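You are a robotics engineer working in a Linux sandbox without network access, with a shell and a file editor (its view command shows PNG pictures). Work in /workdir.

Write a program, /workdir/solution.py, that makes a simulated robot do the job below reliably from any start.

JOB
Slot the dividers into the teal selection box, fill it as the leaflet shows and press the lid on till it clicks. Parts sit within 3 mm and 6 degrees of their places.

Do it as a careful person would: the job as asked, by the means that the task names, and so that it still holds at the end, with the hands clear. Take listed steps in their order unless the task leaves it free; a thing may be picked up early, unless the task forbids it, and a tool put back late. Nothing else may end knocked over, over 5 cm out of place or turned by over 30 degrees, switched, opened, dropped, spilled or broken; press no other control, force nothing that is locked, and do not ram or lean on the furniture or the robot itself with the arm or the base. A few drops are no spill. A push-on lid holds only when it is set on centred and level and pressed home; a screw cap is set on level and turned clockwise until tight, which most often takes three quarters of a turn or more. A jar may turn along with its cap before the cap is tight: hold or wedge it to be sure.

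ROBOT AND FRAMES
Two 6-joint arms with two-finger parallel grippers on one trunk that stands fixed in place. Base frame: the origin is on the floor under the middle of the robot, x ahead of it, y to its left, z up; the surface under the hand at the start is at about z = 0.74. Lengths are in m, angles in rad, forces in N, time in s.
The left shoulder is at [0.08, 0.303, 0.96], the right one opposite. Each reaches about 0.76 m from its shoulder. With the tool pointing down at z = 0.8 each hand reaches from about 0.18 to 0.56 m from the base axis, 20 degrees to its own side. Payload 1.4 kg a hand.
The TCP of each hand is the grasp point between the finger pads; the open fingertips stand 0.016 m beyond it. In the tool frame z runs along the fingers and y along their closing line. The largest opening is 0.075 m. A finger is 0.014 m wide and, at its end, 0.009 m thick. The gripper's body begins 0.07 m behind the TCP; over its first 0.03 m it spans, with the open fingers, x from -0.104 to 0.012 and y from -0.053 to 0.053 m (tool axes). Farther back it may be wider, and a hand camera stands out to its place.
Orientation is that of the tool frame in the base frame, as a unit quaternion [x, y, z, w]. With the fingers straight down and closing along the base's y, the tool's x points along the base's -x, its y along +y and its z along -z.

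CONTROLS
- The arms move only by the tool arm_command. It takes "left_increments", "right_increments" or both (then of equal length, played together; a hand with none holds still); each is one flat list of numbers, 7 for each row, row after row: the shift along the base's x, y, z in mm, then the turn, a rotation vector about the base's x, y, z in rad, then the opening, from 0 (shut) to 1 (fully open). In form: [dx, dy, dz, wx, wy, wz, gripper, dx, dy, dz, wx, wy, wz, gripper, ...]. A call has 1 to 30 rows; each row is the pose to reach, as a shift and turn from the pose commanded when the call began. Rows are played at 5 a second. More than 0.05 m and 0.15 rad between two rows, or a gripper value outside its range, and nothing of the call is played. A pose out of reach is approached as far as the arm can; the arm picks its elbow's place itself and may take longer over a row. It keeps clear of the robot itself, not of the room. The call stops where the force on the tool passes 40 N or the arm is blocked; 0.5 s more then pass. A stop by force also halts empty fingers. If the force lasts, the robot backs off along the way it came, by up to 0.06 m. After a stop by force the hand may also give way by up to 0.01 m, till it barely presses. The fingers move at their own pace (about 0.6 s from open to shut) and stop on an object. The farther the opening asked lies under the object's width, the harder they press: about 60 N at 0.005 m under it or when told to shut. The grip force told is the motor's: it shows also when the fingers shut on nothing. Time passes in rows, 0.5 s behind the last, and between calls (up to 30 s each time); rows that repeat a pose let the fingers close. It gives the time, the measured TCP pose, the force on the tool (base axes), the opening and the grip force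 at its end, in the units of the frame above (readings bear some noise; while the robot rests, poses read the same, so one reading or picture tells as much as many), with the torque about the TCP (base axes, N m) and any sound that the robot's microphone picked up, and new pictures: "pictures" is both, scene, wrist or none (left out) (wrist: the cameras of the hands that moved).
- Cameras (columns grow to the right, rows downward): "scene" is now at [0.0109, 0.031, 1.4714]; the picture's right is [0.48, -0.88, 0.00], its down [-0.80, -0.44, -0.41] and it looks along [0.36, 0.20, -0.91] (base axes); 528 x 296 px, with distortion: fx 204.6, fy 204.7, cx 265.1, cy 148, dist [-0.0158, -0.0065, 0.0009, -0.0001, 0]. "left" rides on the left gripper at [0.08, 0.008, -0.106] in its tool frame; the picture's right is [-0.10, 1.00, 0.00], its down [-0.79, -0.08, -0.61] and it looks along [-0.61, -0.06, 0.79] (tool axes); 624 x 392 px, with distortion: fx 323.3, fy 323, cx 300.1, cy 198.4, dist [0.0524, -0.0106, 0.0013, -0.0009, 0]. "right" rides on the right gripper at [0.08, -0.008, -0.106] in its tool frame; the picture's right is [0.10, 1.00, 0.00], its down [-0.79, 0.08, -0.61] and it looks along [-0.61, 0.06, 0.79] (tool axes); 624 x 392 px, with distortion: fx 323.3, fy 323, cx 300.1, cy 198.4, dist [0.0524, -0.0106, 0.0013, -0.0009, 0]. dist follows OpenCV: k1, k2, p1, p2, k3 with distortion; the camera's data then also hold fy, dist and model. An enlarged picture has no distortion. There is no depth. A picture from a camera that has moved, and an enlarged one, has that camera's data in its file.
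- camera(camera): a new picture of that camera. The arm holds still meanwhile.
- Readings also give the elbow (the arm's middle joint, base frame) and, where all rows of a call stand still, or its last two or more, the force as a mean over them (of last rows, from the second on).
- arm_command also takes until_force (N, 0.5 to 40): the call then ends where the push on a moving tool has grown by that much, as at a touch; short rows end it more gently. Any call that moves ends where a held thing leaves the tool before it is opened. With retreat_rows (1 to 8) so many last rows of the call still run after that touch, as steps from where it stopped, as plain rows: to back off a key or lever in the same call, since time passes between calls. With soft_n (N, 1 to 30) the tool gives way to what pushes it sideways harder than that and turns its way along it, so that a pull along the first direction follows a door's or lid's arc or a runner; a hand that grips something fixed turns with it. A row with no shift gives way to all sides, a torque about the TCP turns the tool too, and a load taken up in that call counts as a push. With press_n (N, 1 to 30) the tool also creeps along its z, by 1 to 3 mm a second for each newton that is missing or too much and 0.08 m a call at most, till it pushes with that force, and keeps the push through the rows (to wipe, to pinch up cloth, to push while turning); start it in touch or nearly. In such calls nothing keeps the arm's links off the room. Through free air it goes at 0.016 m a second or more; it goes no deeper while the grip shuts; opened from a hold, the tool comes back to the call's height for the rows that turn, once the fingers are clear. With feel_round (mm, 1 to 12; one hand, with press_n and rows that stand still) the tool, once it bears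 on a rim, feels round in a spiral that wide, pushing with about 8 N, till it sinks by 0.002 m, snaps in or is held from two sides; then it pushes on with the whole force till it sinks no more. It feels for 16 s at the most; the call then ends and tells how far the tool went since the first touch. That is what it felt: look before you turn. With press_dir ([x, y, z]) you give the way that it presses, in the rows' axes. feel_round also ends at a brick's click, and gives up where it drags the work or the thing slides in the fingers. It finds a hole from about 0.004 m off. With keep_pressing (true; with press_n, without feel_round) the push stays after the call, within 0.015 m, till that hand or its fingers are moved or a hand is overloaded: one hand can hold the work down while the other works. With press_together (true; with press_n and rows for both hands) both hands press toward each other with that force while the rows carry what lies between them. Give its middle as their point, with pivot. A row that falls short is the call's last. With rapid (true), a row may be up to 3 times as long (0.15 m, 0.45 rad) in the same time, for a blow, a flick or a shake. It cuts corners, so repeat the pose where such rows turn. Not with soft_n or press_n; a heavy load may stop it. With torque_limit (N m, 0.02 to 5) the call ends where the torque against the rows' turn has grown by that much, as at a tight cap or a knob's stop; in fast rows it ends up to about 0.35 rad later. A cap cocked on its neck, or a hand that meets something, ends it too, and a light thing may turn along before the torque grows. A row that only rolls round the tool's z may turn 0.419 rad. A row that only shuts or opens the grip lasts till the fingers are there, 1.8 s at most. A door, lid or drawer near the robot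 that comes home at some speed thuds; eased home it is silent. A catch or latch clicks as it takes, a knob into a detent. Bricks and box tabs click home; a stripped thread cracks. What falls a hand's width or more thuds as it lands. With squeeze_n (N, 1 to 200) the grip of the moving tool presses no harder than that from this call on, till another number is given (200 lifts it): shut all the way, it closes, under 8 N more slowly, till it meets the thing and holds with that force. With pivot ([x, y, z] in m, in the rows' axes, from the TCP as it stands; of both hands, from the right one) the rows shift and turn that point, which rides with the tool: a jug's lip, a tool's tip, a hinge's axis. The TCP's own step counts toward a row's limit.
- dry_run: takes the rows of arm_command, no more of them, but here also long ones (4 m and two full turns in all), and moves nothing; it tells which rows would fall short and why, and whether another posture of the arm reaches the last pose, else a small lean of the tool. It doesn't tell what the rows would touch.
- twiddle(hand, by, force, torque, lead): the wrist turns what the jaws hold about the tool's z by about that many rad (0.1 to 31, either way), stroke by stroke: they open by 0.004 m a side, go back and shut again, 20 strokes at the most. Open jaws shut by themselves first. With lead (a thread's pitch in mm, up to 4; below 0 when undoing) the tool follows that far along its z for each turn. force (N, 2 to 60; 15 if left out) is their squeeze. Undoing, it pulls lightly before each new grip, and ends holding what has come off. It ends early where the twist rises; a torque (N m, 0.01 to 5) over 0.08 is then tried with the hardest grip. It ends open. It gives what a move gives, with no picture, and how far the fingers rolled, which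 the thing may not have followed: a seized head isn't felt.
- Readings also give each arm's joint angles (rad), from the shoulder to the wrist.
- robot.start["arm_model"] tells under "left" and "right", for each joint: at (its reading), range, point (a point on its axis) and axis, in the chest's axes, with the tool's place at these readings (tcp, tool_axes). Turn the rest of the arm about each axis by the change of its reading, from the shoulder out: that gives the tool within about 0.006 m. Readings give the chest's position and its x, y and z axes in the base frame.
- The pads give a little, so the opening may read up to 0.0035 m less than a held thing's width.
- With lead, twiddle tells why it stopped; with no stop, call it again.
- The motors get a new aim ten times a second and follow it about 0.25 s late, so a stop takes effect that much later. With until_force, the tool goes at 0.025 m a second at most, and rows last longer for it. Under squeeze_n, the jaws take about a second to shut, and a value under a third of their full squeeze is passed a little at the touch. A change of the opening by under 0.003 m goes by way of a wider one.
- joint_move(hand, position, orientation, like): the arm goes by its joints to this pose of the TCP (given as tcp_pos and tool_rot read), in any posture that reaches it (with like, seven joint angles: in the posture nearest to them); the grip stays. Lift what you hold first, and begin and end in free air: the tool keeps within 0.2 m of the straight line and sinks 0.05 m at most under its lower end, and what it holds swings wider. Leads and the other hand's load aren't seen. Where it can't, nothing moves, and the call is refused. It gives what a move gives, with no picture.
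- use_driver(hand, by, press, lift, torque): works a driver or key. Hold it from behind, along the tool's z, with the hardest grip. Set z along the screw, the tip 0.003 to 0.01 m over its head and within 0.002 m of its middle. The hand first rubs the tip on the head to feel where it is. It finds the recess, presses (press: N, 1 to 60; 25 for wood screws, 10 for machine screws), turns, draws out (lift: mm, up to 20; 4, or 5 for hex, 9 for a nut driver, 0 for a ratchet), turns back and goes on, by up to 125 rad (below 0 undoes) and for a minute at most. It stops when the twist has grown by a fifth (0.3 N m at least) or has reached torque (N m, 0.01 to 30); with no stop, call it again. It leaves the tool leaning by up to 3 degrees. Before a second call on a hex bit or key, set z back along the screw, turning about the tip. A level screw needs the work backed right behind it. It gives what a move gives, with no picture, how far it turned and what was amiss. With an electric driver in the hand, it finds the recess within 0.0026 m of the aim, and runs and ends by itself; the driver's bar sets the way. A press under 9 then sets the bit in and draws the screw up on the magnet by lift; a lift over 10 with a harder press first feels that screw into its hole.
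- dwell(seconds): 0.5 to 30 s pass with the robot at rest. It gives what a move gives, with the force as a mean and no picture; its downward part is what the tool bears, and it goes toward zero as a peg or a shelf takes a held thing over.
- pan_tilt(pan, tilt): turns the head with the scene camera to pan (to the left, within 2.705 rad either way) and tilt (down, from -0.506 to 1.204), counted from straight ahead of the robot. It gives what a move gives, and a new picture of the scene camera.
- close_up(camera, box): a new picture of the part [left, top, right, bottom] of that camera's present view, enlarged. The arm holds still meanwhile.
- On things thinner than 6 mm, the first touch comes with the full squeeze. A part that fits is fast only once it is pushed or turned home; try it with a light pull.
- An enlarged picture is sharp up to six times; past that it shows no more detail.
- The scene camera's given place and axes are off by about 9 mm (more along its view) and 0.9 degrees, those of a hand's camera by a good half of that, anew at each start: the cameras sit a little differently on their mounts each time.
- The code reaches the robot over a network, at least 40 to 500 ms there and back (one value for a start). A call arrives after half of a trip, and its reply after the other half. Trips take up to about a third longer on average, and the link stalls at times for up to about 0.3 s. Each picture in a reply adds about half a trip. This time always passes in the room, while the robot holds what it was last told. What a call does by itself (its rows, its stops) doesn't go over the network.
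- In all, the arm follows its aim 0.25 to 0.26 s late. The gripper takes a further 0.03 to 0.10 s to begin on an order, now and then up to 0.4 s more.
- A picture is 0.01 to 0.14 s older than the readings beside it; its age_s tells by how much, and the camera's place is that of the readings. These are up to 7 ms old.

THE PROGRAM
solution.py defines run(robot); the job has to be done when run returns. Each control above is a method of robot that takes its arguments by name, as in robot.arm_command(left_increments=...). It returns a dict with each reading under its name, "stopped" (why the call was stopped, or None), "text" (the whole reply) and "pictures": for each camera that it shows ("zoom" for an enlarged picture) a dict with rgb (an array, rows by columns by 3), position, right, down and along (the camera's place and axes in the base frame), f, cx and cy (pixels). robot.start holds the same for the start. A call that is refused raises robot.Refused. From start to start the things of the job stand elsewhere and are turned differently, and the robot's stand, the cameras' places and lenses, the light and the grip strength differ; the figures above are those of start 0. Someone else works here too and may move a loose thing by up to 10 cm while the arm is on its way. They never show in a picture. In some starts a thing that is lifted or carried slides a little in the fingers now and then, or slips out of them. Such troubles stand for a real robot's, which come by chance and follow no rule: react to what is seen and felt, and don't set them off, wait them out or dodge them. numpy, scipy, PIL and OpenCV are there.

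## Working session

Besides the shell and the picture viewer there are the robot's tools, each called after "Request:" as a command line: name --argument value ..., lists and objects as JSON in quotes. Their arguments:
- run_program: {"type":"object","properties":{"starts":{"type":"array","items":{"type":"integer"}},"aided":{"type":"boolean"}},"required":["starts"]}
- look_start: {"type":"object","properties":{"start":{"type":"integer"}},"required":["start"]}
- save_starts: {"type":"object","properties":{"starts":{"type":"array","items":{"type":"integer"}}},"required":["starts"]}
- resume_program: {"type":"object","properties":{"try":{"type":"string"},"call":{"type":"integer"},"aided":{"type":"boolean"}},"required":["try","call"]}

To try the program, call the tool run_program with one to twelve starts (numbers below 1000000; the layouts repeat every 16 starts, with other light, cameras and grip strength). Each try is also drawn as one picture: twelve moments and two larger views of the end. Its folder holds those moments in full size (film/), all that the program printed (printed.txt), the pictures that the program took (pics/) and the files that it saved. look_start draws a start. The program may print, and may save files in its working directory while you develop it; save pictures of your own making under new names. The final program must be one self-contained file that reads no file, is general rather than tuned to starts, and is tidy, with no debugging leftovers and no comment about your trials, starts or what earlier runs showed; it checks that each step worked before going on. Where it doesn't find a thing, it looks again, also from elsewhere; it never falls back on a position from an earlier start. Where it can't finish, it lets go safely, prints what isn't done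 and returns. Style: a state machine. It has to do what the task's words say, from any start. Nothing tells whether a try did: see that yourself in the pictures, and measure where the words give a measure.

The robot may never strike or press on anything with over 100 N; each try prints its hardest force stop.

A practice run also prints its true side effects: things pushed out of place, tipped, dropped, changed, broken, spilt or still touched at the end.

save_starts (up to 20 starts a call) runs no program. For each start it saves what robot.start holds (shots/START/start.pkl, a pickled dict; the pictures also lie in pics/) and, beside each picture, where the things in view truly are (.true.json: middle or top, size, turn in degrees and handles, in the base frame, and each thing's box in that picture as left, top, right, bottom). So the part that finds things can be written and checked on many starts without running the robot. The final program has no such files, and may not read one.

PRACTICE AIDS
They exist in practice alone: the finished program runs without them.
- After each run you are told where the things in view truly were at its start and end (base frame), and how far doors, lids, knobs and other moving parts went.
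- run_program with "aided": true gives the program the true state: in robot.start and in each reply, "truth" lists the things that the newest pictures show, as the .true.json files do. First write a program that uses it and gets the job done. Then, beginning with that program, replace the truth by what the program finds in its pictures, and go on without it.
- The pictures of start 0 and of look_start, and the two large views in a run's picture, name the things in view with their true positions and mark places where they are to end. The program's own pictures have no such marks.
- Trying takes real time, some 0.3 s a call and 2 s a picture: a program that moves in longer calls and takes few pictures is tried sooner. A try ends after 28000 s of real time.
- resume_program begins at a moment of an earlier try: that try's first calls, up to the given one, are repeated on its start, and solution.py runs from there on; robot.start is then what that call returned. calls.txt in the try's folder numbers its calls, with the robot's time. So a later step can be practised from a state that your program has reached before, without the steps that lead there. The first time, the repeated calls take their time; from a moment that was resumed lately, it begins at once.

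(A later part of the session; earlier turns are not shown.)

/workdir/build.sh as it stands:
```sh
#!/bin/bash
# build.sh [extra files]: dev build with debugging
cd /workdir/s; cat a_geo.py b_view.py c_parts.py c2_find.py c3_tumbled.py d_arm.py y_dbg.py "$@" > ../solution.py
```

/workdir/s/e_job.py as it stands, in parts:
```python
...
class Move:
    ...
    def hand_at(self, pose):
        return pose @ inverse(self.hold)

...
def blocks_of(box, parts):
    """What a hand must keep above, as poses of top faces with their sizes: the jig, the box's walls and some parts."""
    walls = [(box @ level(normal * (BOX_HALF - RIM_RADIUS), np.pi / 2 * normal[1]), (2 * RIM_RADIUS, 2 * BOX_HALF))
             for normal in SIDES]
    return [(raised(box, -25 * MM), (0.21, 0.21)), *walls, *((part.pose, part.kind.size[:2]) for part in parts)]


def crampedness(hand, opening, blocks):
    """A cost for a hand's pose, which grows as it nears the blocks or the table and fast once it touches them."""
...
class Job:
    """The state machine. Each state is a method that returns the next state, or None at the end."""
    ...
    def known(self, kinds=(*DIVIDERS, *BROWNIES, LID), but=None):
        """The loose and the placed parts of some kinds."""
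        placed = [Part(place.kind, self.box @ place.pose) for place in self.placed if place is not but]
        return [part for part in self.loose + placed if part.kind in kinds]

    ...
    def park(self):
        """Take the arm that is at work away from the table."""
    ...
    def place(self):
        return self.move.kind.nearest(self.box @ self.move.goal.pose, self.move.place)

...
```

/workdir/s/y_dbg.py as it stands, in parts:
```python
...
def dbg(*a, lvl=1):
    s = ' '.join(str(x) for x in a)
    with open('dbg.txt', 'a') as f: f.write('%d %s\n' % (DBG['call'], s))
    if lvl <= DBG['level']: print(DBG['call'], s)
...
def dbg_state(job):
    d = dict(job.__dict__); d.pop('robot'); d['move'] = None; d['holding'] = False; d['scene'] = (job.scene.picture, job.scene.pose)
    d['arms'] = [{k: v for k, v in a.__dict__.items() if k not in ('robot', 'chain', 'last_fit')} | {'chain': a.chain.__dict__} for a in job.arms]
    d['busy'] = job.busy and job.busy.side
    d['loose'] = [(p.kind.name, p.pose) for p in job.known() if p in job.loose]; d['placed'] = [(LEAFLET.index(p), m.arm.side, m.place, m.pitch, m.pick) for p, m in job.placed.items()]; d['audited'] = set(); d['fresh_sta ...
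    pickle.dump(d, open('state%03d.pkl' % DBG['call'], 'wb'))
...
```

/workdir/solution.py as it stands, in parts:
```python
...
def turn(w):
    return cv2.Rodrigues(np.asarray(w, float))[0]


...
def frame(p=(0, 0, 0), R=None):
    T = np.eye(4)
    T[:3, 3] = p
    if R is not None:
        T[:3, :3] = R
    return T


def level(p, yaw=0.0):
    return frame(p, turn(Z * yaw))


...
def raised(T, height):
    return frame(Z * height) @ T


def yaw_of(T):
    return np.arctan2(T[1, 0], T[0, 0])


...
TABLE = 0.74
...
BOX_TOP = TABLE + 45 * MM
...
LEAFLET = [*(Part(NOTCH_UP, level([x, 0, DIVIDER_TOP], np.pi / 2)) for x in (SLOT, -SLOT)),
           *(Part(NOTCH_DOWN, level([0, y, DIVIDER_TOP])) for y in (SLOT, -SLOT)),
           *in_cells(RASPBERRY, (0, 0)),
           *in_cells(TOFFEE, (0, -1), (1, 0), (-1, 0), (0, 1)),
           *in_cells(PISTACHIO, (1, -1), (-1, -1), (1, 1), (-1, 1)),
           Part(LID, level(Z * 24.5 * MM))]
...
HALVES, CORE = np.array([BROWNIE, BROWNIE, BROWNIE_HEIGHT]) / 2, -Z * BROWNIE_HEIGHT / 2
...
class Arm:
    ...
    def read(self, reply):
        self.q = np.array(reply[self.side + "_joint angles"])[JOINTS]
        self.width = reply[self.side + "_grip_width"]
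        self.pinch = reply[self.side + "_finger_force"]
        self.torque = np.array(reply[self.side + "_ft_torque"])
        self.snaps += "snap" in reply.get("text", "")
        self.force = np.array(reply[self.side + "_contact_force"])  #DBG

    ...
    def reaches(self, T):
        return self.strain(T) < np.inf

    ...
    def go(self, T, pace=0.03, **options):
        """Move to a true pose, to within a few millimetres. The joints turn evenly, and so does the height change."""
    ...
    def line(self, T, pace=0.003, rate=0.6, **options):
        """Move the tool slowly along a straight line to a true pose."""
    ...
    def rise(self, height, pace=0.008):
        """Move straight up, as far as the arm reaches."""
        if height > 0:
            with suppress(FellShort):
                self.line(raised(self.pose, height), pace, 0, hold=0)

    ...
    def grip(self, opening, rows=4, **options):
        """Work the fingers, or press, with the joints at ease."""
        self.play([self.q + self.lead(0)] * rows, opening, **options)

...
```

```bash
cd /workdir && sed -n 300,675p s/e_job.py
```

```text
        dbg("head box", fit.shift * 1000, "share %.2f" % fit.share, lvl=2)  #DBG
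        view.hidden = bare
        return view

    def head_on_table(self):
        self.park()
        shift = np.array([30, 70, 0]) * MM * (0, 1, -1)[(self.tries["search"] + 1) // 2 % 3]
        return [self.zoom(shift + [x, y, TABLE], 4) for x in (0.28, 0.5) for y in (-0.35, -0.11, 0.13, 0.39)]

    def sight_tumbled(self, kind, pose, but=None):
        """Look from two sides for a brownie that lies any way up near a pose. Returns it, or None."""
        point = apply(pose, CORE)
        arm, vantages = plan_looks(self.arms, point)
        self.engage(arm)
        views = []
        for T in vantages:
            arm.go(T, opening=FULL_OPENING)
            views.append(arm.look())
        part, merit = find_tumbled(views, kind, point, self.known(BROWNIES, but), (-0.02, 0, 0.02))
        dbg_keep('tumbled', kind=kind.name, point=point, views=[(v.picture, v.pose, v.hidden) for v in views])  #DBG
        return part if merit > 1 else None

    def take_stock(self, views, low, high, kinds):
        """Replace what is known of the loose parts in the part of the table that some views show."""
        plan = Plan(views, TRAYED_TOP, np.maximum(low, WORK_AREA[0]), np.minimum(high, WORK_AREA[1]))
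        finders = {find_brownies: BROWNIES, find_dividers: DIVIDERS, find_lid: [LID]}
        wanted = {place.kind for place in LEAFLET if place not in self.placed}
        for finder, its_kinds in finders.items():
            if wanted.intersection(kinds, its_kinds):
                found = [part for part in finder(plan, self.loose)
                         if part.kind in wanted and (part.kind is LID or part.distance(self.box) > BOX_HALF * 1.2)]
                dbg("found", [(p.kind.name[:7], np.round(p.pose[:3, 3] * 1000).astype(int).tolist()) for p in found], lvl=2)  #DBG
                self.loose = found + [part for part in self.loose if part.kind not in its_kinds or not (
                    plan.covers(part) or any(part.kind is LID or part.distance(new.pose) < 15 * MM for new in found))]

    # -- states: getting to know the table

    def find_box(self):
        for arm in self.arms:
            self.engage(arm)
        self.park()
        for pan, tilt in ((0, 1.1), (0.3, 1.0), (-0.3, 1.0)):
            self.scene = View(self.robot.pan_tilt(pan=pan, tilt=tilt)["pictures"]["scene"])
            self.scene_fix = np.eye(4)
            rough = spot_box(Plan([self.scene], BOX_TOP, *WORK_AREA))
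            if rough is None:
                continue
            view = self.zoom(rough[:3, 3], 4)
            expected = inverse(view.pose) @ rough
            doubt = spread([20 * MM] * 3, [0.015] * 2, 0.05)
            fits = [best_fit(view, box_edges, expected, doubt, [guess]) for guess in box_guesses(view, expected, 0.06)]
            fit = max(fits, key=lambda fit: fit.count * teal_share(view, fit.T) ** 4)
            dbg("scene box", fit.shift * 1000, "share %.2f" % fit.share)  #DBG
            if fit.share > 0.7 and teal_share(view, fit.T) > 0.9:
                seen = view.pose @ fit.T
                self.anchor = self.box = level([*seen[:2, 3], BOX_TOP], yaw_of(seen))
                self.scene_fix = self.box @ inverse(seen)
                self.scene.pose = self.scene_fix @ self.scene.pose
                self.fresh_start = self.calibrate
                return self.calibrate
        return self.give_up

    def calibrate(self):
        """Let each hand see the box from several sides, to learn the errors of its arm and its camera."""
        for arm in self.arms:
            self.engage(arm)
            inward = 1 if arm.side == "right" else -1
            views = []
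            for yaw, pitch, back, aside, up in ((20, 0, 0, 0, 100), (-25, 12, 30, -30, 70), (0, 0, -20, 30, 55),
                                                (50, 20, 40, 0, 90), (90, 0, 0, 30, 55), (100, 15, 30, -30, 100)):
                for lean in range(0, 45, 5):
                    T = hand_down(self.box[:3, 3] + Z * up * MM, inward * np.radians(yaw), np.radians(pitch + lean))
                    T[:2, 3] += (unit(T[:2, 0]) * (back + 2 * lean) + T[:2, 1] * aside * inward) * MM
                    if arm.reaches(T):
                        arm.go(T, opening=FULL_OPENING)
                        views.append(arm.look())
                        break
            if not (arm.find_mount(views) and self.learn_errors(arm, views) >= 3):
                return self.calibrate if self.again("calibrate", 1) else self.give_up
        self.fresh_start = self.survey
        return self.survey

    def learn_errors(self, arm, views):
        """Fit the box in a hand's views, in two rounds. Returns in how many of them it was seen."""
        seen = []
        for view in views * 2:
            if view not in seen:
                arm.hide_hand(view, FULL_OPENING)
                expected = inverse(arm.model(*view.reading)[0] @ arm.mount) @ self.anchor
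                guesses = [expected, *box_guesses(view, expected, 0.06 if seen else 0.15)]
                if arm.measure(view, self.anchor, box_edges, BOX_PLAY / 10, 0.72, guesses, FAR_REACHES) is not None:
                    seen.append(view)
                dbg("cal", arm.side, arm.last_fit.shift * 1000, "share %.2f s %.1f" % (arm.last_fit.share, arm.last_fit.surprise), lvl=2 if view in seen else 1)  #DBG
        return len(seen)

    def survey(self):
        """Find the loose parts with the head's camera."""
        views, self.loose = self.head_on_table(), []
        self.take_stock(views, *WORK_AREA, (*DIVIDERS, *BROWNIES, LID))
        dbg("survey", [p.kind.name[:7] for p in self.loose])  #DBG
        return self.seek_fallen if self.vacant and self.unaccounted else self.choose

    def seek_fallen(self):
        """Look between the tray and the box, and in the box, for a brownie that has fallen over."""
        if not (self.unaccounted and self.again("fallen", 2 * MOST_TRIES)):
            return self.choose
        known = self.known(BROWNIES)
        ends = np.array([self.box[:3, 3], *self.vacant, *(part.pose[:3, 3] for part in known)])[:, :2]
        plan = Plan(self.head_on_table(), TABLE + 28 * MM, ends.min(0) - 0.11, ends.max(0) + 0.11)
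        racked = [move.pick for move in self.placed.values() if move.kind in DIVIDERS]
        for kind in self.unaccounted:
            for lead in spot_tumbled(plan, TUMBLED[kind], known, racked)[:3]:
                part = self.sight_tumbled(lead.kind, lead.pose)
                if part is not None:
                    self.loose.append(part)
                    return self.choose_righting
        return self.choose

    def sweep(self):
        """Look over the table with the hands' cameras for a part that the head doesn't see."""
        for y, yaw in ((0.38, 0.2), (0.14, 0.0), (0.2, -0.9), (-0.2, 0.9), (-0.14, 0.0), (-0.38, -0.2)):
            arm, T = self.arms[y < 0], hand_down([0.27, y, 0.93], yaw)
            if arm.reaches(T):
                self.engage(arm)
                arm.go(T, opening=FULL_OPENING)
                self.take_stock([arm.look()], *WORK_AREA, [self.goal.kind])
                if any(part.kind is self.goal.kind for part in self.loose):
                    break
        return self.choose

    # -- states: fetching a part

    def choose(self):
        goal = self.goal
        dbg_state(self)  #DBG
        due = {place for place in self.placed if place.kind not in DIVIDERS} - self.audited
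        if due and (goal is None or goal.kind is LID):
            return self.audit
        if goal is None:
            return self.finish
        if not self.again("choose", 3 * MOST_TRIES):
            return self.give_up
        if self.vacant and self.unaccounted and self.again("count", 1):
            return self.survey
        parts = [part for part in self.loose if part.kind is goal.kind]
        arms = self.arms if goal.kind in BROWNIES else self.arms[::-1]
        self.move = plan_draw(arms, self.loose, self.box, MOST_DRAW - self.drawn)
        if self.move is None and parts:
            self.move = plan_move(arms, parts, self.loose, self.box @ goal.pose, self.box)
        if self.move is None:
            dbg("no plan for", goal.kind.name, len(parts))  #DBG
            searches = (self.survey, self.seek_fallen, self.survey, self.sweep, self.seek_fallen, self.sweep)
            return searches[self.tries["search"] - 1] if self.again("search", len(searches)) else self.give_up
        dbg("== %d" % LEAFLET.index(goal), goal.kind.name, self.move.arm.side, self.move.pick[:3, 3] * 1000, "yaw %.0f>%.0f pitch %.1f" % (np.degrees(yaw_of(self.move.pick)), np.degrees(yaw_of(self.move.place)), self.move.pitch))  #DBG
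        self.move.goal = goal
        return self.scout

    def choose_righting(self):
        """Plan to bring the fallen brownie to a place on the tray that another has left."""
        part = self.loose[-1]
        free = [spot for spot in self.vacant if all(other.distance(frame(spot)) > 52 * MM for other in self.known(BROWNIES))]
        spots = sorted(free, key=lambda spot: part.distance(frame(spot)))[:3] or [np.r_[part.pose[:2, 3], TABLE + 3 * MM]]
        self.move = plan_righting(self.arms, part, spots, blocks_of(self.box, self.known()), self.tries)
        dbg("== R", part.kind.name, self.move and (self.move.arm.side, DBG['plan']))  #DBG
        if self.move is None:
            return self.choose
        self.loose[-1] = self.move.part
        return self.scout

    def scout(self):
        """Look at the part and its neighbours from a little way off."""
        move, arm = self.move, self.move.arm
        self.engage(arm)
        if move.righting:
            arm.go(raised(move.hand_at(move.over_pick()), 0.02), opening=move.kind.wide)
            return self.take_aim
        arm.go(move.hand_at(move.over_pick()) @ frame(-Z * 0.06), opening=move.kind.wide)
        middle = move.pick[:2, 3]
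        self.take_stock([arm.look()], middle - 0.13, middle + 0.13, [move.kind])
        for part in self.loose:
            pick = part.kind.nearest(part.pose, move.pick)
            change = to_twist(inverse(move.pick) @ pick)
            if part.kind is move.kind and np.linalg.norm(change[:3]) < 15 * MM and np.linalg.norm(change[3:]) < 0.15:
                move.part, move.pick = part, pick
                return self.take_aim
        dbg("scout: gone")  #DBG
        return self.choose

    def take_aim(self):
        move, arm, kind = self.move, self.move.arm, self.move.kind
        for _ in range(3):
            arm.line(move.hand_at(move.over_pick()), 0.007)
            view = arm.look()
            flat = [(axis, steps_to(8 * MM, MM)) for axis in np.argsort(np.abs(move.pick[2, :3]))[:2]]
            guesses = [search(view, inverse(view.pose) @ move.pick, move.looks, *flat)] + [None] * move.righting
            pose = arm.measure(view, move.pick, move.looks, kind.play, 0.4 if move.righting else 0.55, guesses, (5, 3, 2))
            dbg("aim", arm.last_fit.shift * 1000, "share %.2f s %.1f" % (arm.last_fit.share, arm.last_fit.surprise), lvl=2 if pose is not None else 1)  #DBG
            if pose is None:
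                self.loose.remove(move.part)
                return self.back_off
            move.pick = move.part.pose = pose
            miss = np.kron(np.eye(2), pose[:3, :3]) @ to_twist(inverse(move.over_pick()) @ move.held)
            dbg("  miss", miss * 1000, lvl=2)  #DBG
            if np.abs(miss[:2]).max() < 5 * MM and abs(miss[5]) < 0.04:
                break
        return self.grasp

    def grasp(self):
        move, arm, kind = self.move, self.move.arm, self.move.kind
        for _ in range(3):
            arm.line(move.hand_at(move.pick), 0.004)
            if abs((move.held - move.pick)[2, 3]) < 2 * MM:
                break
        arm.trim(move.hand_at(move.pick), 0.9 * MM)
        view = arm.look()
        doubt = spread([0.8 * MM] * 2, 0.6 * MM, [0.004] * 2, 0.01)
        fit = best_fit(view, move.looks, inverse(view.pose) @ move.pick, doubt, reaches=(6, 3, 2))
        dbg("last look", fit.shift * 1000, "share %.2f" % fit.share)  #DBG
        if fit.share < 0.35 and not move.righting:
            return self.back_off
        # The fingers centre the part between them, and square it unless its knob is round.
        off = to_twist(inverse(move.held) @ view.pose @ fit.T) * [1, 0, 1, kind is LID, 1, kind is LID]
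        arm.clasp(kind.grip)
        move.hold = move.hold @ from_twist(off)
        dbg("grasp off", off * 1000, "width %.1f" % (arm.width * 1000), arm.pinch)  #DBG
        if not move.gripped or arm.width > kind.grip.most + 1.5 * MM:
            return self.back_off
        if move.draw:
            return self.draw_rack
        if kind in BROWNIES:
            self.learn_warp(arm.look())
            self.vacant.append(move.pick[:3, 3] - Z * BROWNIE_HEIGHT)
        self.loose.remove(move.part)
        self.holding = True
        if move.righting:
            return self.turn_over
        arm.line(raised(arm.pose, BOX_TOP + kind.headroom + kind.size[2] - move.held[2, 3]), 0.007, 0.3, hold=0)
        return self.show_divider if kind in DIVIDERS else self.carry

    def back_off(self):
        dbg("BACK OFF")  #DBG
        self.tries[self.move.kind] += 1
        self.release(self.move.kind.wide)
        return self.survey if self.move.righting else self.choose

    def turn_over(self):
        self.set_down(self.move.place)
        return self.survey

    def draw_rack(self):
        """Draw the rack out by the gripped divider."""
        move, arm = self.move, self.move.arm
        before, extra = arm.pose, 0.0
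        for _ in range(4):
            arm.line(frame(X * (move.draw + extra)) @ before, 0.003, 0)
            drawn = (arm.pose - before)[0, 3]
            dbg("drawn", move.draw * 1000, (arm.pose - before)[:3, 3] * 1000, arm.force)  #DBG
            if drawn > move.draw - 2 * MM:
                break
            extra = min(extra + 0.8 * (move.draw - drawn), 15 * MM)
        self.drawn += max(drawn, 2 * MM)
        for part in self.loose:
            if part.kind in DIVIDERS:
                part.pose = frame(X * drawn) @ part.pose
        self.release()
        return self.choose

    # -- states: putting it in place

    def seek_held(self, view, reach, tilt):
        """Search for a brownie or the lid in the fingers, as far as it may have slid and turned."""
        move = self.move
        T = inverse(move.arm.mount) @ move.hold @ move.warp
        near = steps_to(reach, 1.5 * MM)
        guess = search(view, T, move.held_looks(), (0, near), (2, near), (4, steps_to(tilt, 0.04)))
        doubt = KNOB_IN_FINGERS if move.kind is LID else BROWNIE_IN_FINGERS
        fits = [best_fit(view, move.held_looks(), start, doubt, reaches=(5, 3, 2, 2)) for start in (T, guess)]
        fit = max(fits, key=lambda fit: fit.count + 3 * (fit is fits[0]))
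        dbg("seek held", to_twist(inverse(T) @ fit.T) * 1000, "share %.2f n %d w %.1f" % (fit.share, fit.count, move.arm.width * 1000))  #DBG
        return fit

    def learn_warp(self, view):
        """Note how far the fit of a freshly squeezed brownie is from where it truly is."""
        fit = self.seek_held(view, 3 * MM, 0.04)
        self.move.warp = inverse(self.move.hold) @ self.move.arm.mount @ fit.T
        self.move.match = fit.share

    def held_still(self, view, **options):
        """Whether a brownie lies in the fingers as it did."""
        move = self.move
        expected = inverse(move.arm.mount) @ move.hold @ move.warp
        fit = best_fit(view, move.held_looks(**options), expected, spread([0.15 * MM] * 3, [0.004] * 3), reaches=(2,))
        dbg("held still", "share %.2f of %.2f w %.1f f %.1f" % (fit.share, move.match, move.arm.width * 1000, self.robot.last.get(move.arm.side + "_finger_force", -1)), lvl=2)  #DBG
        return fit.share > (0.4 if options else max(0.45, 0.75 * move.match))

    def sight_held(self, view):
        """Measure how the part lies in the fingers. Returns whether it is there."""
        move, arm, kind = self.move, self.move.arm, self.move.kind
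        if not move.gripped:
            return False
        if kind in BROWNIES and self.held_still(view):
            return True
        if kind not in DIVIDERS:
            fit = self.seek_held(view, 12 * MM, 0.6 if kind in BROWNIES else 0.32)
            move.match = fit.share
        else:
            fit = best_fit(view, move.held_looks(), inverse(arm.mount) @ move.hold, DIVIDER_IN_FINGERS)
            dbg("held", fit.shift * 1000, "share %.2f n %d w %.1f" % (fit.share, fit.count, arm.width * 1000), lvl=2 if fit.share > 0.4 and fit.surprise < 2 else 1)  #DBG
        seen = fit.share > (0.68 if kind is LID else 0.4)
        if seen:
            move.hold = arm.mount @ fit.T @ inverse(move.warp)
        return seen or kind in DIVIDERS

    def sight_side_on(self):
        """Measure from the head how a divider lies along the fingers."""
        move = self.move
        view = self.head_on_box()
        doubt = spread(10 * MM, 0.4 * MM, 2 * MM, 0.01, 0.1, 0.004)
        expected = inverse(view.pose) @ move.held
        guess = search(view, expected, move.kind.model(),
                       (0, steps_to(30 * MM, 1.5 * MM)), (2, steps_to(9 * MM, 1.5 * MM)), (4, steps_to(0.5, 0.02)))
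        fit = best_fit(view, move.kind.model(), expected, doubt, [guess], (4, 2.5, 2))
        dbg("side on", fit.shift * 1000, "share %.2f n %d" % (fit.share, fit.count))  #DBG
        seen = fit.share > 0.6 and fit.doubt[0, 0] < MM ** 2
        if seen:
            move.hold = move.hold @ from_twist(fit.shift * [1, 0, 1, 0, 1, 0])
        return seen

    @property
    def place(self):
        return self.move.kind.nearest(self.box @ self.move.goal.pose, self.move.place)

    @property
    def over_place(self):
        """The part's pose with its foot just above the rim."""
        kind = self.move.kind
        return raised(self.place, BOX_TOP + (12 if kind is LID else 8) * MM + kind.size[2] - self.place[2, 3])

    def miss(self, pose):
        """The held part's twist away from a pose, and how far that puts its ends off sideways."""
        twist = to_twist(inverse(pose) @ self.move.held)
        return twist, np.linalg.norm(twist[:2]) + abs(twist[5]) * self.move.kind.size[0] / 2

    def sight_both(self):
        move, arm = self.move, self.move.arm
        view = arm.look()
        held = self.sight_held(view)
        return self.sight_box(arm, view, move, move.kind is LID) and held

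    def show_divider(self):
        """Hold the divider across the head's line of sight, and measure how it lies along the fingers."""
        move, arm = self.move, self.move.arm
        across = self.box @ level([SLOT, 0, 16 * MM + DIVIDER[2]], np.pi / 2)
        shown = min((across @ T for T in move.kind.turns),
                    key=lambda T: arm.strain(move.hand_at(T)) + abs(wrap(yaw_of(T) - yaw_of(move.place))))
        arm.go(move.hand_at(raised(shown, move.kind.headroom - 16 * MM)), 0.02)
        arm.line(move.hand_at(shown), 0.005)
        self.sight_both()
        if not self.sight_side_on():
            return self.recover
        return self.level_divider if move.askew and self.again("level", 3) else self.carry

    def level_divider(self):
        """Press a divider that hangs askew on the rim, across a corner, so that it turns back in the eased fingers."""
        move, arm = self.move, self.move.arm
        upright = move.kind.hand_on(move.pitch)
        middle = to_twist(upright @ move.hold)[0]
        grips = [self.box @ level(0, yaw) @ frame([0, 58 * MM, DIVIDER[2]]) @ T @ frame(-X * middle) @ upright
                 for yaw in np.pi / 4 * np.array([1, 3, 5, 7]) for T in move.kind.turns]
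        grip = min(grips, key=lambda T: arm.strain(T) + 0.1 * np.linalg.norm(to_twist(inverse(T) @ arm.pose)[3:]))
        dbg("LEVEL", middle * 1000, arm.strain(grip))  #DBG
        arm.rise(0.03)
        arm.go(raised(grip, 0.045), 0.02)
        arm.line(raised(grip, 0.02), 0.005)
        arm.line(raised(grip, -4 * MM), 0.002, 0, hold=3, squeeze_n=10)
        dbg("levelled", to_twist(inverse(grip) @ arm.pose) * 1000, arm.force, arm.pinch)  #DBG
```

```bash
cd /workdir && cat s/x20.py s/c3_tumbled.py s/c_parts.py; grep -n "DROPPED\|tumbled\|examine" runs/063_start201/dbg.txt | head -20
```

```text
rng = np.random.default_rng(int(time.time() * 1000) % 100000)
_carry = Job.carry
DROPS = set(rng.choice(np.arange(4, 13), 4, replace=False).tolist())
def carry(self):
    move, arm = self.move, self.move.arm
    n = LEAFLET.index(move.goal)
    if n not in DROPS: return _carry(self)
    DROPS.discard(n)
    part = rng.uniform(0.0, 1.05)
    p = move.pick[:3, 3] * (1 - part) + self.place[:3, 3] * part + np.r_[rng.normal(0, 0.012, 2), 0]
    p[2] = BOX_TOP + 0.05 + rng.uniform(0, 0.015)
    for _ in range(60):
        pitch = move.pitch + rng.choice([-1, 1]) * rng.uniform(0.4, 0.9)
        T = hand_down(p, rng.uniform(-1.6, 1.6), pitch)
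        if -0.7 < pitch < 0.85 and arm.reaches(T): break
    else: T = arm.pose
    arm.go(T, 0.02)
    arm.grip(0.06, 5)
    dbg('DROPPED', move.kind.name, p)
    return self.recover
Job.carry = carry
# ---------------------------------------------------------------- finding a brownie that has fallen

FACES = np.r_[SIDES, [Z, -Z]]
HALVES, CORE = np.array([BROWNIE, BROWNIE, BROWNIE_HEIGHT]) / 2, -Z * BROWNIE_HEIGHT / 2
ANY_WAY_UP = [turn(Z * heading) @ turn(Y * tilt) @ turn(Z * (spin - heading))
              for tilt in np.linspace(0, np.pi, 11)
              for heading in np.linspace(0, 2 * np.pi, max(1, round(20 * np.sin(tilt))), endpoint=False)
              for spin in np.arange(5) * np.pi / 10]


def tumbled_edges(eye, kind):
    """A brownie from any side: its outline and corners, its layers and its dots."""
    facing = [unit(eye - CORE - normal * HALVES) @ normal for normal in FACES]
    edges, steps = [], np.linspace(-0.8, 0.8, 11)[:, None]
    for (a, seen_a), (b, seen_b) in combinations(zip(FACES, facing), 2):
        along = np.cross(a, b)
        if along.any() and max(seen_a, seen_b) > 0 and not 0 < min(seen_a, seen_b) < 0.2:
            axis = CORE + (a + b) * (HALVES - 1.1 * MM)
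            outward = unit(np.cross(axis - eye, along))
            outward *= np.sign(outward @ (a + b))
            bulge = unit(a + b) if min(seen_a, seen_b) > 0 else outward
            edges.append(Edge(axis + bulge * 1.1 * MM + steps * along * HALVES, along, outward, least=1.5))
    for normal, seen in zip(SIDES, facing):
        along = np.cross(Z, normal)
        edges += [Edge((normal + steps * along) * HALVES - Z * depth, along, -Z)
                  for depth in kind.layers if seen > 0.3 and 2 * MM < depth < 25 * MM]
    return edges + dot_edges(kind) * int(facing[4] > 0.3)


class Tumbled(Kind):
    """The kind of a brownie that may lie any way up."""

    hover, play, halves = 40 * MM, spread([3 * MM] * 3, [0.04] * 3), HALVES

    def __init__(self, upright):
        self.__dict__.update(upright.__dict__, upright=upright, edges=tumbled_edges, wide=51 * MM)
        grid = np.stack(np.meshgrid(*[steps_to(half, 1.25 * MM) for half in HALVES]), -1).reshape(-1, 3)
        faces = [grid[grid @ normal > HALVES @ np.abs(normal) - MM / 2] + CORE for normal in FACES]
        self.skin, self.normals = np.concatenate(faces), np.repeat(FACES, [len(face) for face in faces], 0)
        dotted = np.linalg.norm(self.skin[:, None, :2] - self.dots, axis=2).min(1) < self.dot_radius
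        self.food_at = np.where(dotted & (self.normals[:, 2] > 0), 0, np.searchsorted(self.layers, -self.skin[:, 2]) + 1)

    def hand_on(self, pitch, depth=0.0):
        """The tool's pose, in the brownie's frame, with the fingertips `depth` beyond its core."""
        return frame(CORE) @ hand_down(0, 0, pitch) @ frame([2 * MM, 0, depth - FINGER_TIP])

    def painted(self, view, T):
        """The pixels of the visible skin at the pose T in the camera's frame, their foods and their areas."""
        points = apply(T, self.skin)
        areas = -np.sum(self.normals @ T[:3, :3].T * unit(points), 1) / np.sum(points ** 2, 1)
        return view.project(points[areas > 0]), self.food_at[areas > 0], areas[areas > 0]

    def colours(self, red, yellow, light):
        """How well some tints suit each of this brownie's foods."""
        brown = ramp(red, 0.07, 0.13) * ramp(yellow, -0.03, 0.04) * ramp(yellow - red, 0.1, 0.02)
        foods = {"cake": ramp(yellow, 0.15, 0.23) * ramp(red, 0.33, 0.26) * ramp(red, 0.02, 0.06),
                 "chocolate": brown * ramp(light, 4.75, 4.45),
                 "caramel": np.maximum(brown * ramp(light, 4.45, 4.75), ramp(red, 0.26, 0.33) * ramp(yellow, 0.2, 0.3)),
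                 "pink": ramp(red, 0.1, 0.22) * ramp(yellow - 0.15 * red, 0.04, -0.06),
                 "white": ramp(np.hypot(red, yellow - 0.03), 0.11, 0.06) * ramp(light - np.median(light), -0.5, 0.4) * 0.7,
                 "nut": ramp(yellow - 3 * red, 0.12, 0.3) * ramp(yellow, 0.1, 0.25) * 3}
        return np.stack([foods[food] for food in self.foods], -1).astype(np.float32)


class Edgewise(Tumbled):
    """The same in a frame that is rolled by a quarter turn, so that the fingers close on its top and bottom."""

    def __init__(self, upright, sense):
        super().__init__(upright)
        self.roll = frame(CORE, turn(X * sense * np.pi / 2)) @ frame(-CORE)
        self.turns, self.halves, self.corners = [np.eye(4)], HALVES[[0, 2, 1]], apply(self.roll, self.corners)
        self.wide -= BROWNIE - BROWNIE_HEIGHT
        self.grip = Grip(self.grip.squeeze, *np.multiply(self.grip[1:], BROWNIE_HEIGHT / BROWNIE))

    def model(self):
        return lambda eye: [edge.moved(self.roll) for edge in tumbled_edges(apply(inverse(self.roll), eye), self)]


TUMBLED = {kind: Tumbled(kind) for kind in BROWNIES}
EDGEWISE = {kind: [Edgewise(kind, sense) for sense in (1, -1)] for kind in BROWNIES}


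def food_votes(view, kind, known):
    """Each pixel's vote for or against each food of a kind; the pixels of known parts speak for none."""
    votes = kind.colours(*np.moveaxis(view.tints, 2, 0)) - 0.35
    taken = np.zeros_like(view.hidden)
    for part in known:
        cv2.fillConvexPoly(taken, view.outline(apply(inverse(view.pose) @ part.pose, part.kind.corners)), 1)
    votes[taken > 0] = np.minimum(votes[taken > 0], 0)
    return votes * (view.hidden == 0)[..., None]


def tumbled_guesses(view, votes, kind, point, depths):
    """The poses in the camera's frame, near the line of sight to a point, that get the most votes."""
    middle, cell, half, reach = apply(inverse(view.pose), point), 2.5 * MM, 18, 10
    origin, step = view.project(middle), cell * view.focal[0] / middle[2]
    small = cv2.warpAffine(cv2.GaussianBlur(votes, (0, 0), step / 2), np.c_[np.eye(2) * step, origin - step * (half + reach)],
                           (2 * (half + reach) + 1,) * 2, flags=cv2.INTER_LINEAR | cv2.WARP_INVERSE_MAP)
    bins = [np.arange(-half - 0.5, half + 1)] * 2 + [np.arange(len(kind.foods) + 1)]

    def matched(T):
        uv, foods, areas = kind.painted(view, T)
        template = np.histogramdd(np.c_[(uv - origin)[:, ::-1] / step, foods], bins, weights=areas)[0]
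        _, score, _, at = cv2.minMaxLoc(cv2.matchTemplate(small, np.float32(template), cv2.TM_CCORR))
        return score, frame(R=turn(np.cross(unit(middle), unit(middle + np.r_[np.array(at) - reach, 0] * cell)))) @ T

    guesses = [max((matched(frame(middle + unit(middle) * depth, R) @ frame(-CORE)) for depth in depths), key=itemgetter(0))
               for R in ANY_WAY_UP]
    return [T for _, T in sorted(guesses, key=itemgetter(0), reverse=True)[:24]]


def find_tumbled(views, kind, point, known, depths=(0.0,)):
    """The brownie near a point that some views agree on best, and the merit of that fit; or (None, 0)."""
    votes = {view: food_votes(view, kind, known) for view in views}
    best = (None, 0.0)
    for first in views:
        for guess in tumbled_guesses(first, votes[first], kind, point, depths):
            pose, doubt, merits = first.pose @ guess, spread([8 * MM] * 3, [0.15] * 3), []
            for view in sorted(views, key=lambda view: view is not first):
                reach = view.focal[0] * MM / np.linalg.norm(view.pose[:3, 3] - point)
                fit = Fit(view, kind.model(), inverse(view.pose) @ pose, doubt, None, (5 * reach, 3 * reach, 2.5, 2))
                uv, foods, areas = kind.painted(view, fit.T)
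                colour = map_coordinates(votes[view], [uv[:, 1], uv[:, 0], foods], order=0) @ areas / areas.sum()
                pose, doubt = view.pose @ fit.T, kind.play
                merits.append(max(colour, 0) * fit.share * np.sqrt(fit.count) * (fit.surprise < 6))
            if np.mean(merits) > best[1]:
                best = (Part(kind, pose), np.mean(merits))
    if best[0]: dbg("tumbled", kind.name[:7], len(views), apply(best[0].pose, CORE) * 1000, "tilt %.0f merit %.1f" % (np.degrees(np.arccos(best[0].pose[2, 2])), best[1])); best_fit(views[-1], kind.model(), inverse(views[-1].pose) @ best[0].pose, kind.play, reaches=(3, 2))  #DBG
    return best


def spot_tumbled(plan, kind, known, racked):
    """Brownies of a kind that lie any way up, the likeliest first. The rack's wood looks like cake, and is left out."""
    suits = np.minimum(kind.colours(plan.red, plan.yellow, plan.light).max(2), 1)
    for pose, half in [(part.pose, BROWNIE / 2 + 6 * MM) for part in known] + [(T, (0.09, 0.04)) for T in racked]:
        suits[np.all(np.abs(apply(inverse(pose), plan.points)[..., :2]) < half, 2)] = 0
    score = plan.mean(suits, 20 * MM) - 0.7 * plan.mean(suits, 55 * MM, 40 * MM)
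    found = [find_tumbled([plan.best_view(point)], kind, point, known) for point in plan.peaks(score, 0.2, 30 * MM, 8)]
    return [part for part, merit in sorted(found, key=itemgetter(1), reverse=True) if merit > 1.5]
# ---------------------------------------------------------------- the parts and the fingers

TABLE = 0.74
SIDES = np.array([X, Y, -X, -Y])

# The box's frame lies in the middle of its rim, at the rim's top.
BOX_TOP = TABLE + 45 * MM
BOX_HALF, RIM_RADIUS, BOX_DEPTH = 81 * MM, 1.5 * MM, 35.5 * MM
SLOT, CELL = 26 * MM, 52.3 * MM
DIVIDER = np.array([155, 3, 22]) * MM
BROWNIE, BROWNIE_HEIGHT = 40 * MM, 30 * MM
LID_HALF = 84.3 * MM
RACK_TOP, RACKED_TOP, TRAYED_TOP = TABLE + 12 * MM, TABLE + 30 * MM, TABLE + 33.5 * MM

# A finger's edges in the tool's frame (mm); y counts outward from its pad.
FINGER_FRONT = 6.0
FINGER_OUTER = np.array([[-36, -24, -14, -6, -2, 2, 8, 14], [17.2, 12.27, 8.0, 5.81, 5.32, 4.58, 3.53, 2.48]])
FINGER_BACK = np.array([[-40, -30, -20, -10, 0, 8, 15], [-65.9, -51.4, -38.1, -29.5, -19.9, -12.9, -7.0],
                        [1.68, 2.39, 0.94, 0.43, -0.31, -0.42, -0.31]])
FINGER_TIP = 16 * MM
FULL_OPENING = 75 * MM


def square(half, steps):
    """Points on the sides of a level square, at some steps from the middle of each."""
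    return np.concatenate([normal * half + steps[:, None] * np.cross(Z, normal) for normal in SIDES])


def finger_edges(opening):
    edges = []
    for side in (-1, 1):
        z = np.linspace(13, -35, 25)
        outer = np.c_[np.full(25, FINGER_FRONT), side * np.interp(z, *FINGER_OUTER), z]
        z = np.linspace(13, -39, 18)
        back = np.c_[np.interp(z, *FINGER_BACK[:2]), side * np.interp(z, *FINGER_BACK[::2]), z]
        pad = side * Y * opening / 2
        for points, outward in ((outer, side * Y), (back, -side * Y)):
            edges.append(Edge(points * MM + pad, unit(np.gradient(points, axis=0)), outward, least=6))
        tip = np.array([FINGER_FRONT * MM, side * MM, FINGER_TIP]) + pad
        edges.append(Edge(np.tile(tip, (4, 1)), Y, Z, least=6))
    return edges


def box_edges(eye, tone=TEAL):
    """The rim's outline against what is not of its tone, and the light line round the floor."""
    edges = []
    for normal in SIDES:
        along = np.cross(Z, normal)
        s = np.linspace(-72, 72, 37)[:, None] * MM
        axis = normal * (BOX_HALF - RIM_RADIUS) - Z * RIM_RADIUS
        outward = unit(np.cross(axis - eye, along))
        outward *= np.sign(outward @ normal)
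        beyond = eye @ normal - (BOX_HALF - RIM_RADIUS)
        if beyond < -4 * MM:
            edges.append(Edge(axis + outward * RIM_RADIUS + s * along, along, outward, tone))
        elif beyond > 4 * MM:
            edges.append(Edge(axis - outward * RIM_RADIUS + s * along, along, -outward, Y))
        if beyond < -20 * MM:
            floor = normal * 77.1 * MM - Z * 34.5 * MM + s[np.abs(np.abs(s[:, 0]) - SLOT) > 9 * MM] * along
            at_rim = floor + (eye - floor) * (-floor[:, 2:] / (eye[2] - floor[:, 2:]))
            edges.append(Edge(floor[np.abs(at_rim[:, :2]).max(1) < 76 * MM], along, normal, X, 0.8, line=True))
    return edges


def aim_at_box(view, T):
    """Turn the box's expected pose T in the camera's frame till it covers the teal patch."""
    corners = np.array([[x, y, z] for x in (-1, 1) for y in (-1, 1) for z in (-0.4, 0)]) * BOX_HALF
    outline = np.concatenate([np.linspace(a, b, 9) for a in corners for b in corners])
    step, pad = 4, 18
    small = view.size // step
    shape = np.zeros(small[::-1] + 2 * pad, np.float32)
    hull = cv2.convexHull(np.round(view.project(apply(T, outline)) / step + pad).astype(np.int32))
    cv2.fillConvexPoly(shape, hull, 1)
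    teal = np.where(view.rgb @ TEAL > 0.12 * view.rgb[..., 1] + 3, 1.0, -1.0) * (view.hidden == 0)
    teal = cv2.resize(teal.astype(np.float32), tuple(small.tolist()), interpolation=cv2.INTER_AREA)
    best = cv2.minMaxLoc(cv2.matchTemplate(shape, teal, cv2.TM_CCORR))[3]
    du, dv = (pad - np.array(best)) * step / view.focal
    return frame(R=turn([-dv, du, 0])) @ T


def box_guesses(view, T, span):
    """Poses near T that cover the teal patch, from nearer to farther by a part `span` of the distance."""
    return [aim_at_box(view, frame(k * T[:3, 3]) @ T) for k in steps_to(span, span / 3)]


def teal_share(view, T):
    """The part of the box's rim, at the pose T in the camera's frame, that the picture shows as teal."""
    rim = square(BOX_HALF - RIM_RADIUS, steps_to(72 * MM, 4 * MM))
    return np.sum(view.tints_at(apply(view.pose @ T, rim))[:, 0] < -0.1) / len(rim)


675:321 -- examine
678:325 tumbled toffee  2 [349.8 -18.3 769.5] tilt 4 merit 3.0
715:343 DROPPED toffee brownie 8 0.9
743:362 tumbled toffee  1 [412.   35.1 770.2] tilt 38 merit 4.4
744:362 tumbled toffee  1 [548.7 491.3 769.1] tilt 66 merit 0.1
745:362 tumbled toffee  1 [413.7 502.4 775.7] tilt 77 merit 0.0
748:366 tumbled toffee  2 [408.4  36.7 770.6] tilt 37 merit 4.6
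```

```bash
cd /workdir && python3 - <<'P'
s=open('s/y_dbg.py').read()
s=s.replace("d['move'] = None; d['holding'] = False;","d['move'] = None; d['holding'] = False; d['tries'] = Counter();")
open('s/y_dbg.py','w').write(s)
P
cat > s/x24.py <<'P'

rng = np.random.default_rng(int(time.time() * 1000) % 100000)
_carry = Job.carry
DROPS = set(rng.choice(np.arange(5, 10), 3, replace=False).tolist())
def carry(self):
    move, arm = self.move, self.move.arm
    n = LEAFLET.index(move.goal)
    if n not in DROPS: return _carry(self)
    DROPS.discard(n)
    inside = rng.random() < 0.5
    where = self.place[:3, 3] * [1, 1, 0] + Z * (BOX_TOP + 0.026) if inside else move.pick[:3, 3] * [1, 1, 0] + Z * (TABLE + 0.045)
    for tilt in (1.45, 1.3, 1.2, 1.1, 1.0, 0.9):
        opts = []
        for s in (1, -1):
            for k in range(4 if inside else 16):
                P = level(where, yaw_of(self.box) + k * np.pi / (2 if inside else 8)) @ frame(R=turn(Y * s * tilt)) @ frame(-CORE)
                T = move.hand_at(P)
                if -0.95 < move.pitch - s * tilt < 1.1 and arm.reaches(T) and arm.reaches(raised(T, 0.03)) and crampedness(T, 0.051, blocks_of(self.box, self.known())) < 0.3: opts.append(T)
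        if opts: break
    else: return _carry(self)
    T = opts[rng.integers(len(opts))]
    arm.go(raised(T, 0.04), 0.02); arm.line(T, 0.004)
    arm.grip(0.05, 5)
    dbg('DROPPED', move.kind.name, n, tilt, inside)
    self.holding = False; arm.rise(0.04)
    self.force_edge = True
    return self.survey
Job.carry = carry
_cr = Job.choose_righting
def choose_righting(self):
    k = self.loose[-1].kind
    if getattr(self, 'force_edge', False):
        self.force_edge = False
        self.tries[k] += 3
        try: return _cr(self)
        finally: self.tries[k] -= 3
    return _cr(self)
Job.choose_righting = choose_righting
_choose = Job.choose
def choose(self):
    if not DROPS and not self.unaccounted and self.goal is not None and LEAFLET.index(self.goal) > 9: self.park(); return None
    return _choose(self)
Job.choose = choose
P
./build.sh e_job.py x24.py && python3 -m py_compile solution.py
```

```text
(no output)
```

Request:
run_program --starts '[204,205,206,207]'

```text
start 204: the program ran to its end; ended at 665 s after 453 calls; force stops 0; side effects: none; picture: runs/064_start204/film.png
truly, at the start (base frame, m): 
truly, at the end (base frame, m): cream divider middle [0.313, -0.016, 0.761], turned -90.0 degrees; cream divider middle [0.366, -0.017, 0.761], turned -90.0 degrees; cream divider middle [0.339, 0.01, 0.761], turned 180.0 degrees; cream divider middle [0.339, -0.043, 0.761], turned -180.0 degrees; raspberry brownie middle [0.34, -0.015, 0.765], turned 90.0 degrees; toffee brownie middle [0.391, -0.015, 0.765], turned -90.0 degrees; toffee brownie middle [0.339, 0.037, 0.765], turned 0.0 degrees; toffee brownie middle [0.287, -0.015, 0.765], turned -90.0 degrees; toffee brownie middle [0.339, -0.067, 0.765], turned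 -90.0 degrees; pistachio blondie middle [0.367, 0.251, 0.759], turned -76.0 degrees; pistachio blondie middle [0.432, 0.277, 0.759], turned -71.0 degrees; pistachio blondie middle [0.391, -0.068, 0.765], turned -90.0 degrees; pistachio blondie middle [0.526, 0.232, 0.759], turned -69.0 degrees; clear lid middle [0.542, -0.31, 0.756], turned -67.0 degrees; pink tip cover middle [0.296, 0.51, 0.761], turned -90.0 degrees; orange tip cover middle [0.359, 0.51, 0.761], turned -90.0 degrees

start 205: the program ran to its end; ended at 1251 s after 775 calls; force stops 0; side effects: none; picture: runs/064_start205/film.png
truly, at the start (base frame, m): 
truly, at the end (base frame, m): cream divider middle [0.364, -0.116, 0.761], turned -90.0 degrees; cream divider middle [0.417, -0.116, 0.761], turned -90.0 degrees; cream divider middle [0.391, -0.143, 0.761], turned 0.0 degrees; cream divider middle [0.391, -0.09, 0.761], turned 0.0 degrees; raspberry brownie middle [0.391, -0.116, 0.765], turned 0.0 degrees; toffee brownie middle [0.338, -0.116, 0.765], turned -180.0 degrees; toffee brownie middle [0.443, -0.117, 0.765], turned -90.0 degrees; toffee brownie middle [0.391, -0.064, 0.765], turned 90.0 degrees; toffee brownie middle [0.39, -0.168, 0.765], turned -90.0 degrees; pistachio blondie middle [0.442, -0.169, 0.765], turned 179.0 degrees; pistachio blondie middle [0.403, 0.137, 0.759], turned -90.0 degrees; pistachio blondie middle [0.401, 0.066, 0.759], turned -93.0 degrees; pistachio blondie middle [0.468, 0.044, 0.759], turned -91.0 degrees; clear lid middle [0.561, -0.413, 0.756], turned -82.0 degrees; pink tip cover middle [0.346, 0.41, 0.761], turned -90.0 degrees; white screw ring middle [0.346, 0.47, 0.753], turned -90.0 degrees

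start 206: the program ran to its end; ended at 1352 s after 764 calls; force stops 0; side effects: none; picture: runs/064_start206/film.png
truly, at the start (base frame, m): 
truly, at the end (base frame, m): cream divider middle [0.364, -0.115, 0.761], turned -90.0 degrees; cream divider middle [0.417, -0.115, 0.761], turned -90.0 degrees; cream divider middle [0.39, -0.089, 0.761], turned -180.0 degrees; cream divider middle [0.391, -0.141, 0.761], turned -180.0 degrees; raspberry brownie middle [0.39, -0.116, 0.765], turned -90.0 degrees; toffee brownie middle [0.338, -0.116, 0.765], turned -179.0 degrees; toffee brownie middle [0.39, -0.167, 0.765], turned 0.0 degrees; toffee brownie middle [0.443, -0.116, 0.765], turned -180.0 degrees; toffee brownie middle [0.391, -0.062, 0.765], turned 0.0 degrees; pistachio blondie middle [0.442, -0.169, 0.765], turned -92.0 degrees; pistachio blondie middle [0.414, 0.189, 0.759], turned -86.0 degrees; pistachio blondie middle [0.419, 0.119, 0.759], turned -89.0 degrees; pistachio blondie middle [0.495, 0.122, 0.759], turned -84.0 degrees; clear lid middle [0.506, -0.352, 0.756], turned 86.0 degrees; pink tip cover middle [0.346, 0.41, 0.761], turned -90.0 degrees; white screw ring middle [0.346, 0.47, 0.753], turned -90.0 degrees

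start 207: the program ran to its end; ended at 1218 s after 697 calls; force stops 0; side effects: none; picture: runs/064_start207/film.png
truly, at the start (base frame, m): 
truly, at the end (base frame, m): cream divider middle [0.417, 0.085, 0.761], turned -89.0 degrees; cream divider middle [0.364, 0.085, 0.761], turned -90.0 degrees; cream divider middle [0.39, 0.112, 0.761], turned 0.0 degrees; cream divider middle [0.391, 0.059, 0.761], turned -180.0 degrees; raspberry brownie middle [0.389, 0.085, 0.765], turned -90.0 degrees; toffee brownie middle [0.391, 0.033, 0.765], turned -90.0 degrees; toffee brownie middle [0.442, 0.086, 0.765], turned -180.0 degrees; toffee brownie middle [0.39, 0.138, 0.765], turned -89.0 degrees; toffee brownie middle [0.338, 0.085, 0.765], turned -180.0 degrees; pistachio blondie middle [0.443, 0.034, 0.765], turned -89.0 degrees; pistachio blondie middle [0.477, 0.387, 0.759], turned -69.0 degrees; pistachio blondie middle [0.498, 0.321, 0.759], turned -23.0 degrees; pistachio blondie middle [0.573, 0.347, 0.759], turned -67.0 degrees; clear lid middle [0.526, -0.116, 0.756], turned 166.0 degrees; pink tip cover middle [0.346, 0.61, 0.761], turned -90.0 degrees; orange tip cover middle [0.409, 0.61, 0.761], turned -90.0 degrees
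```

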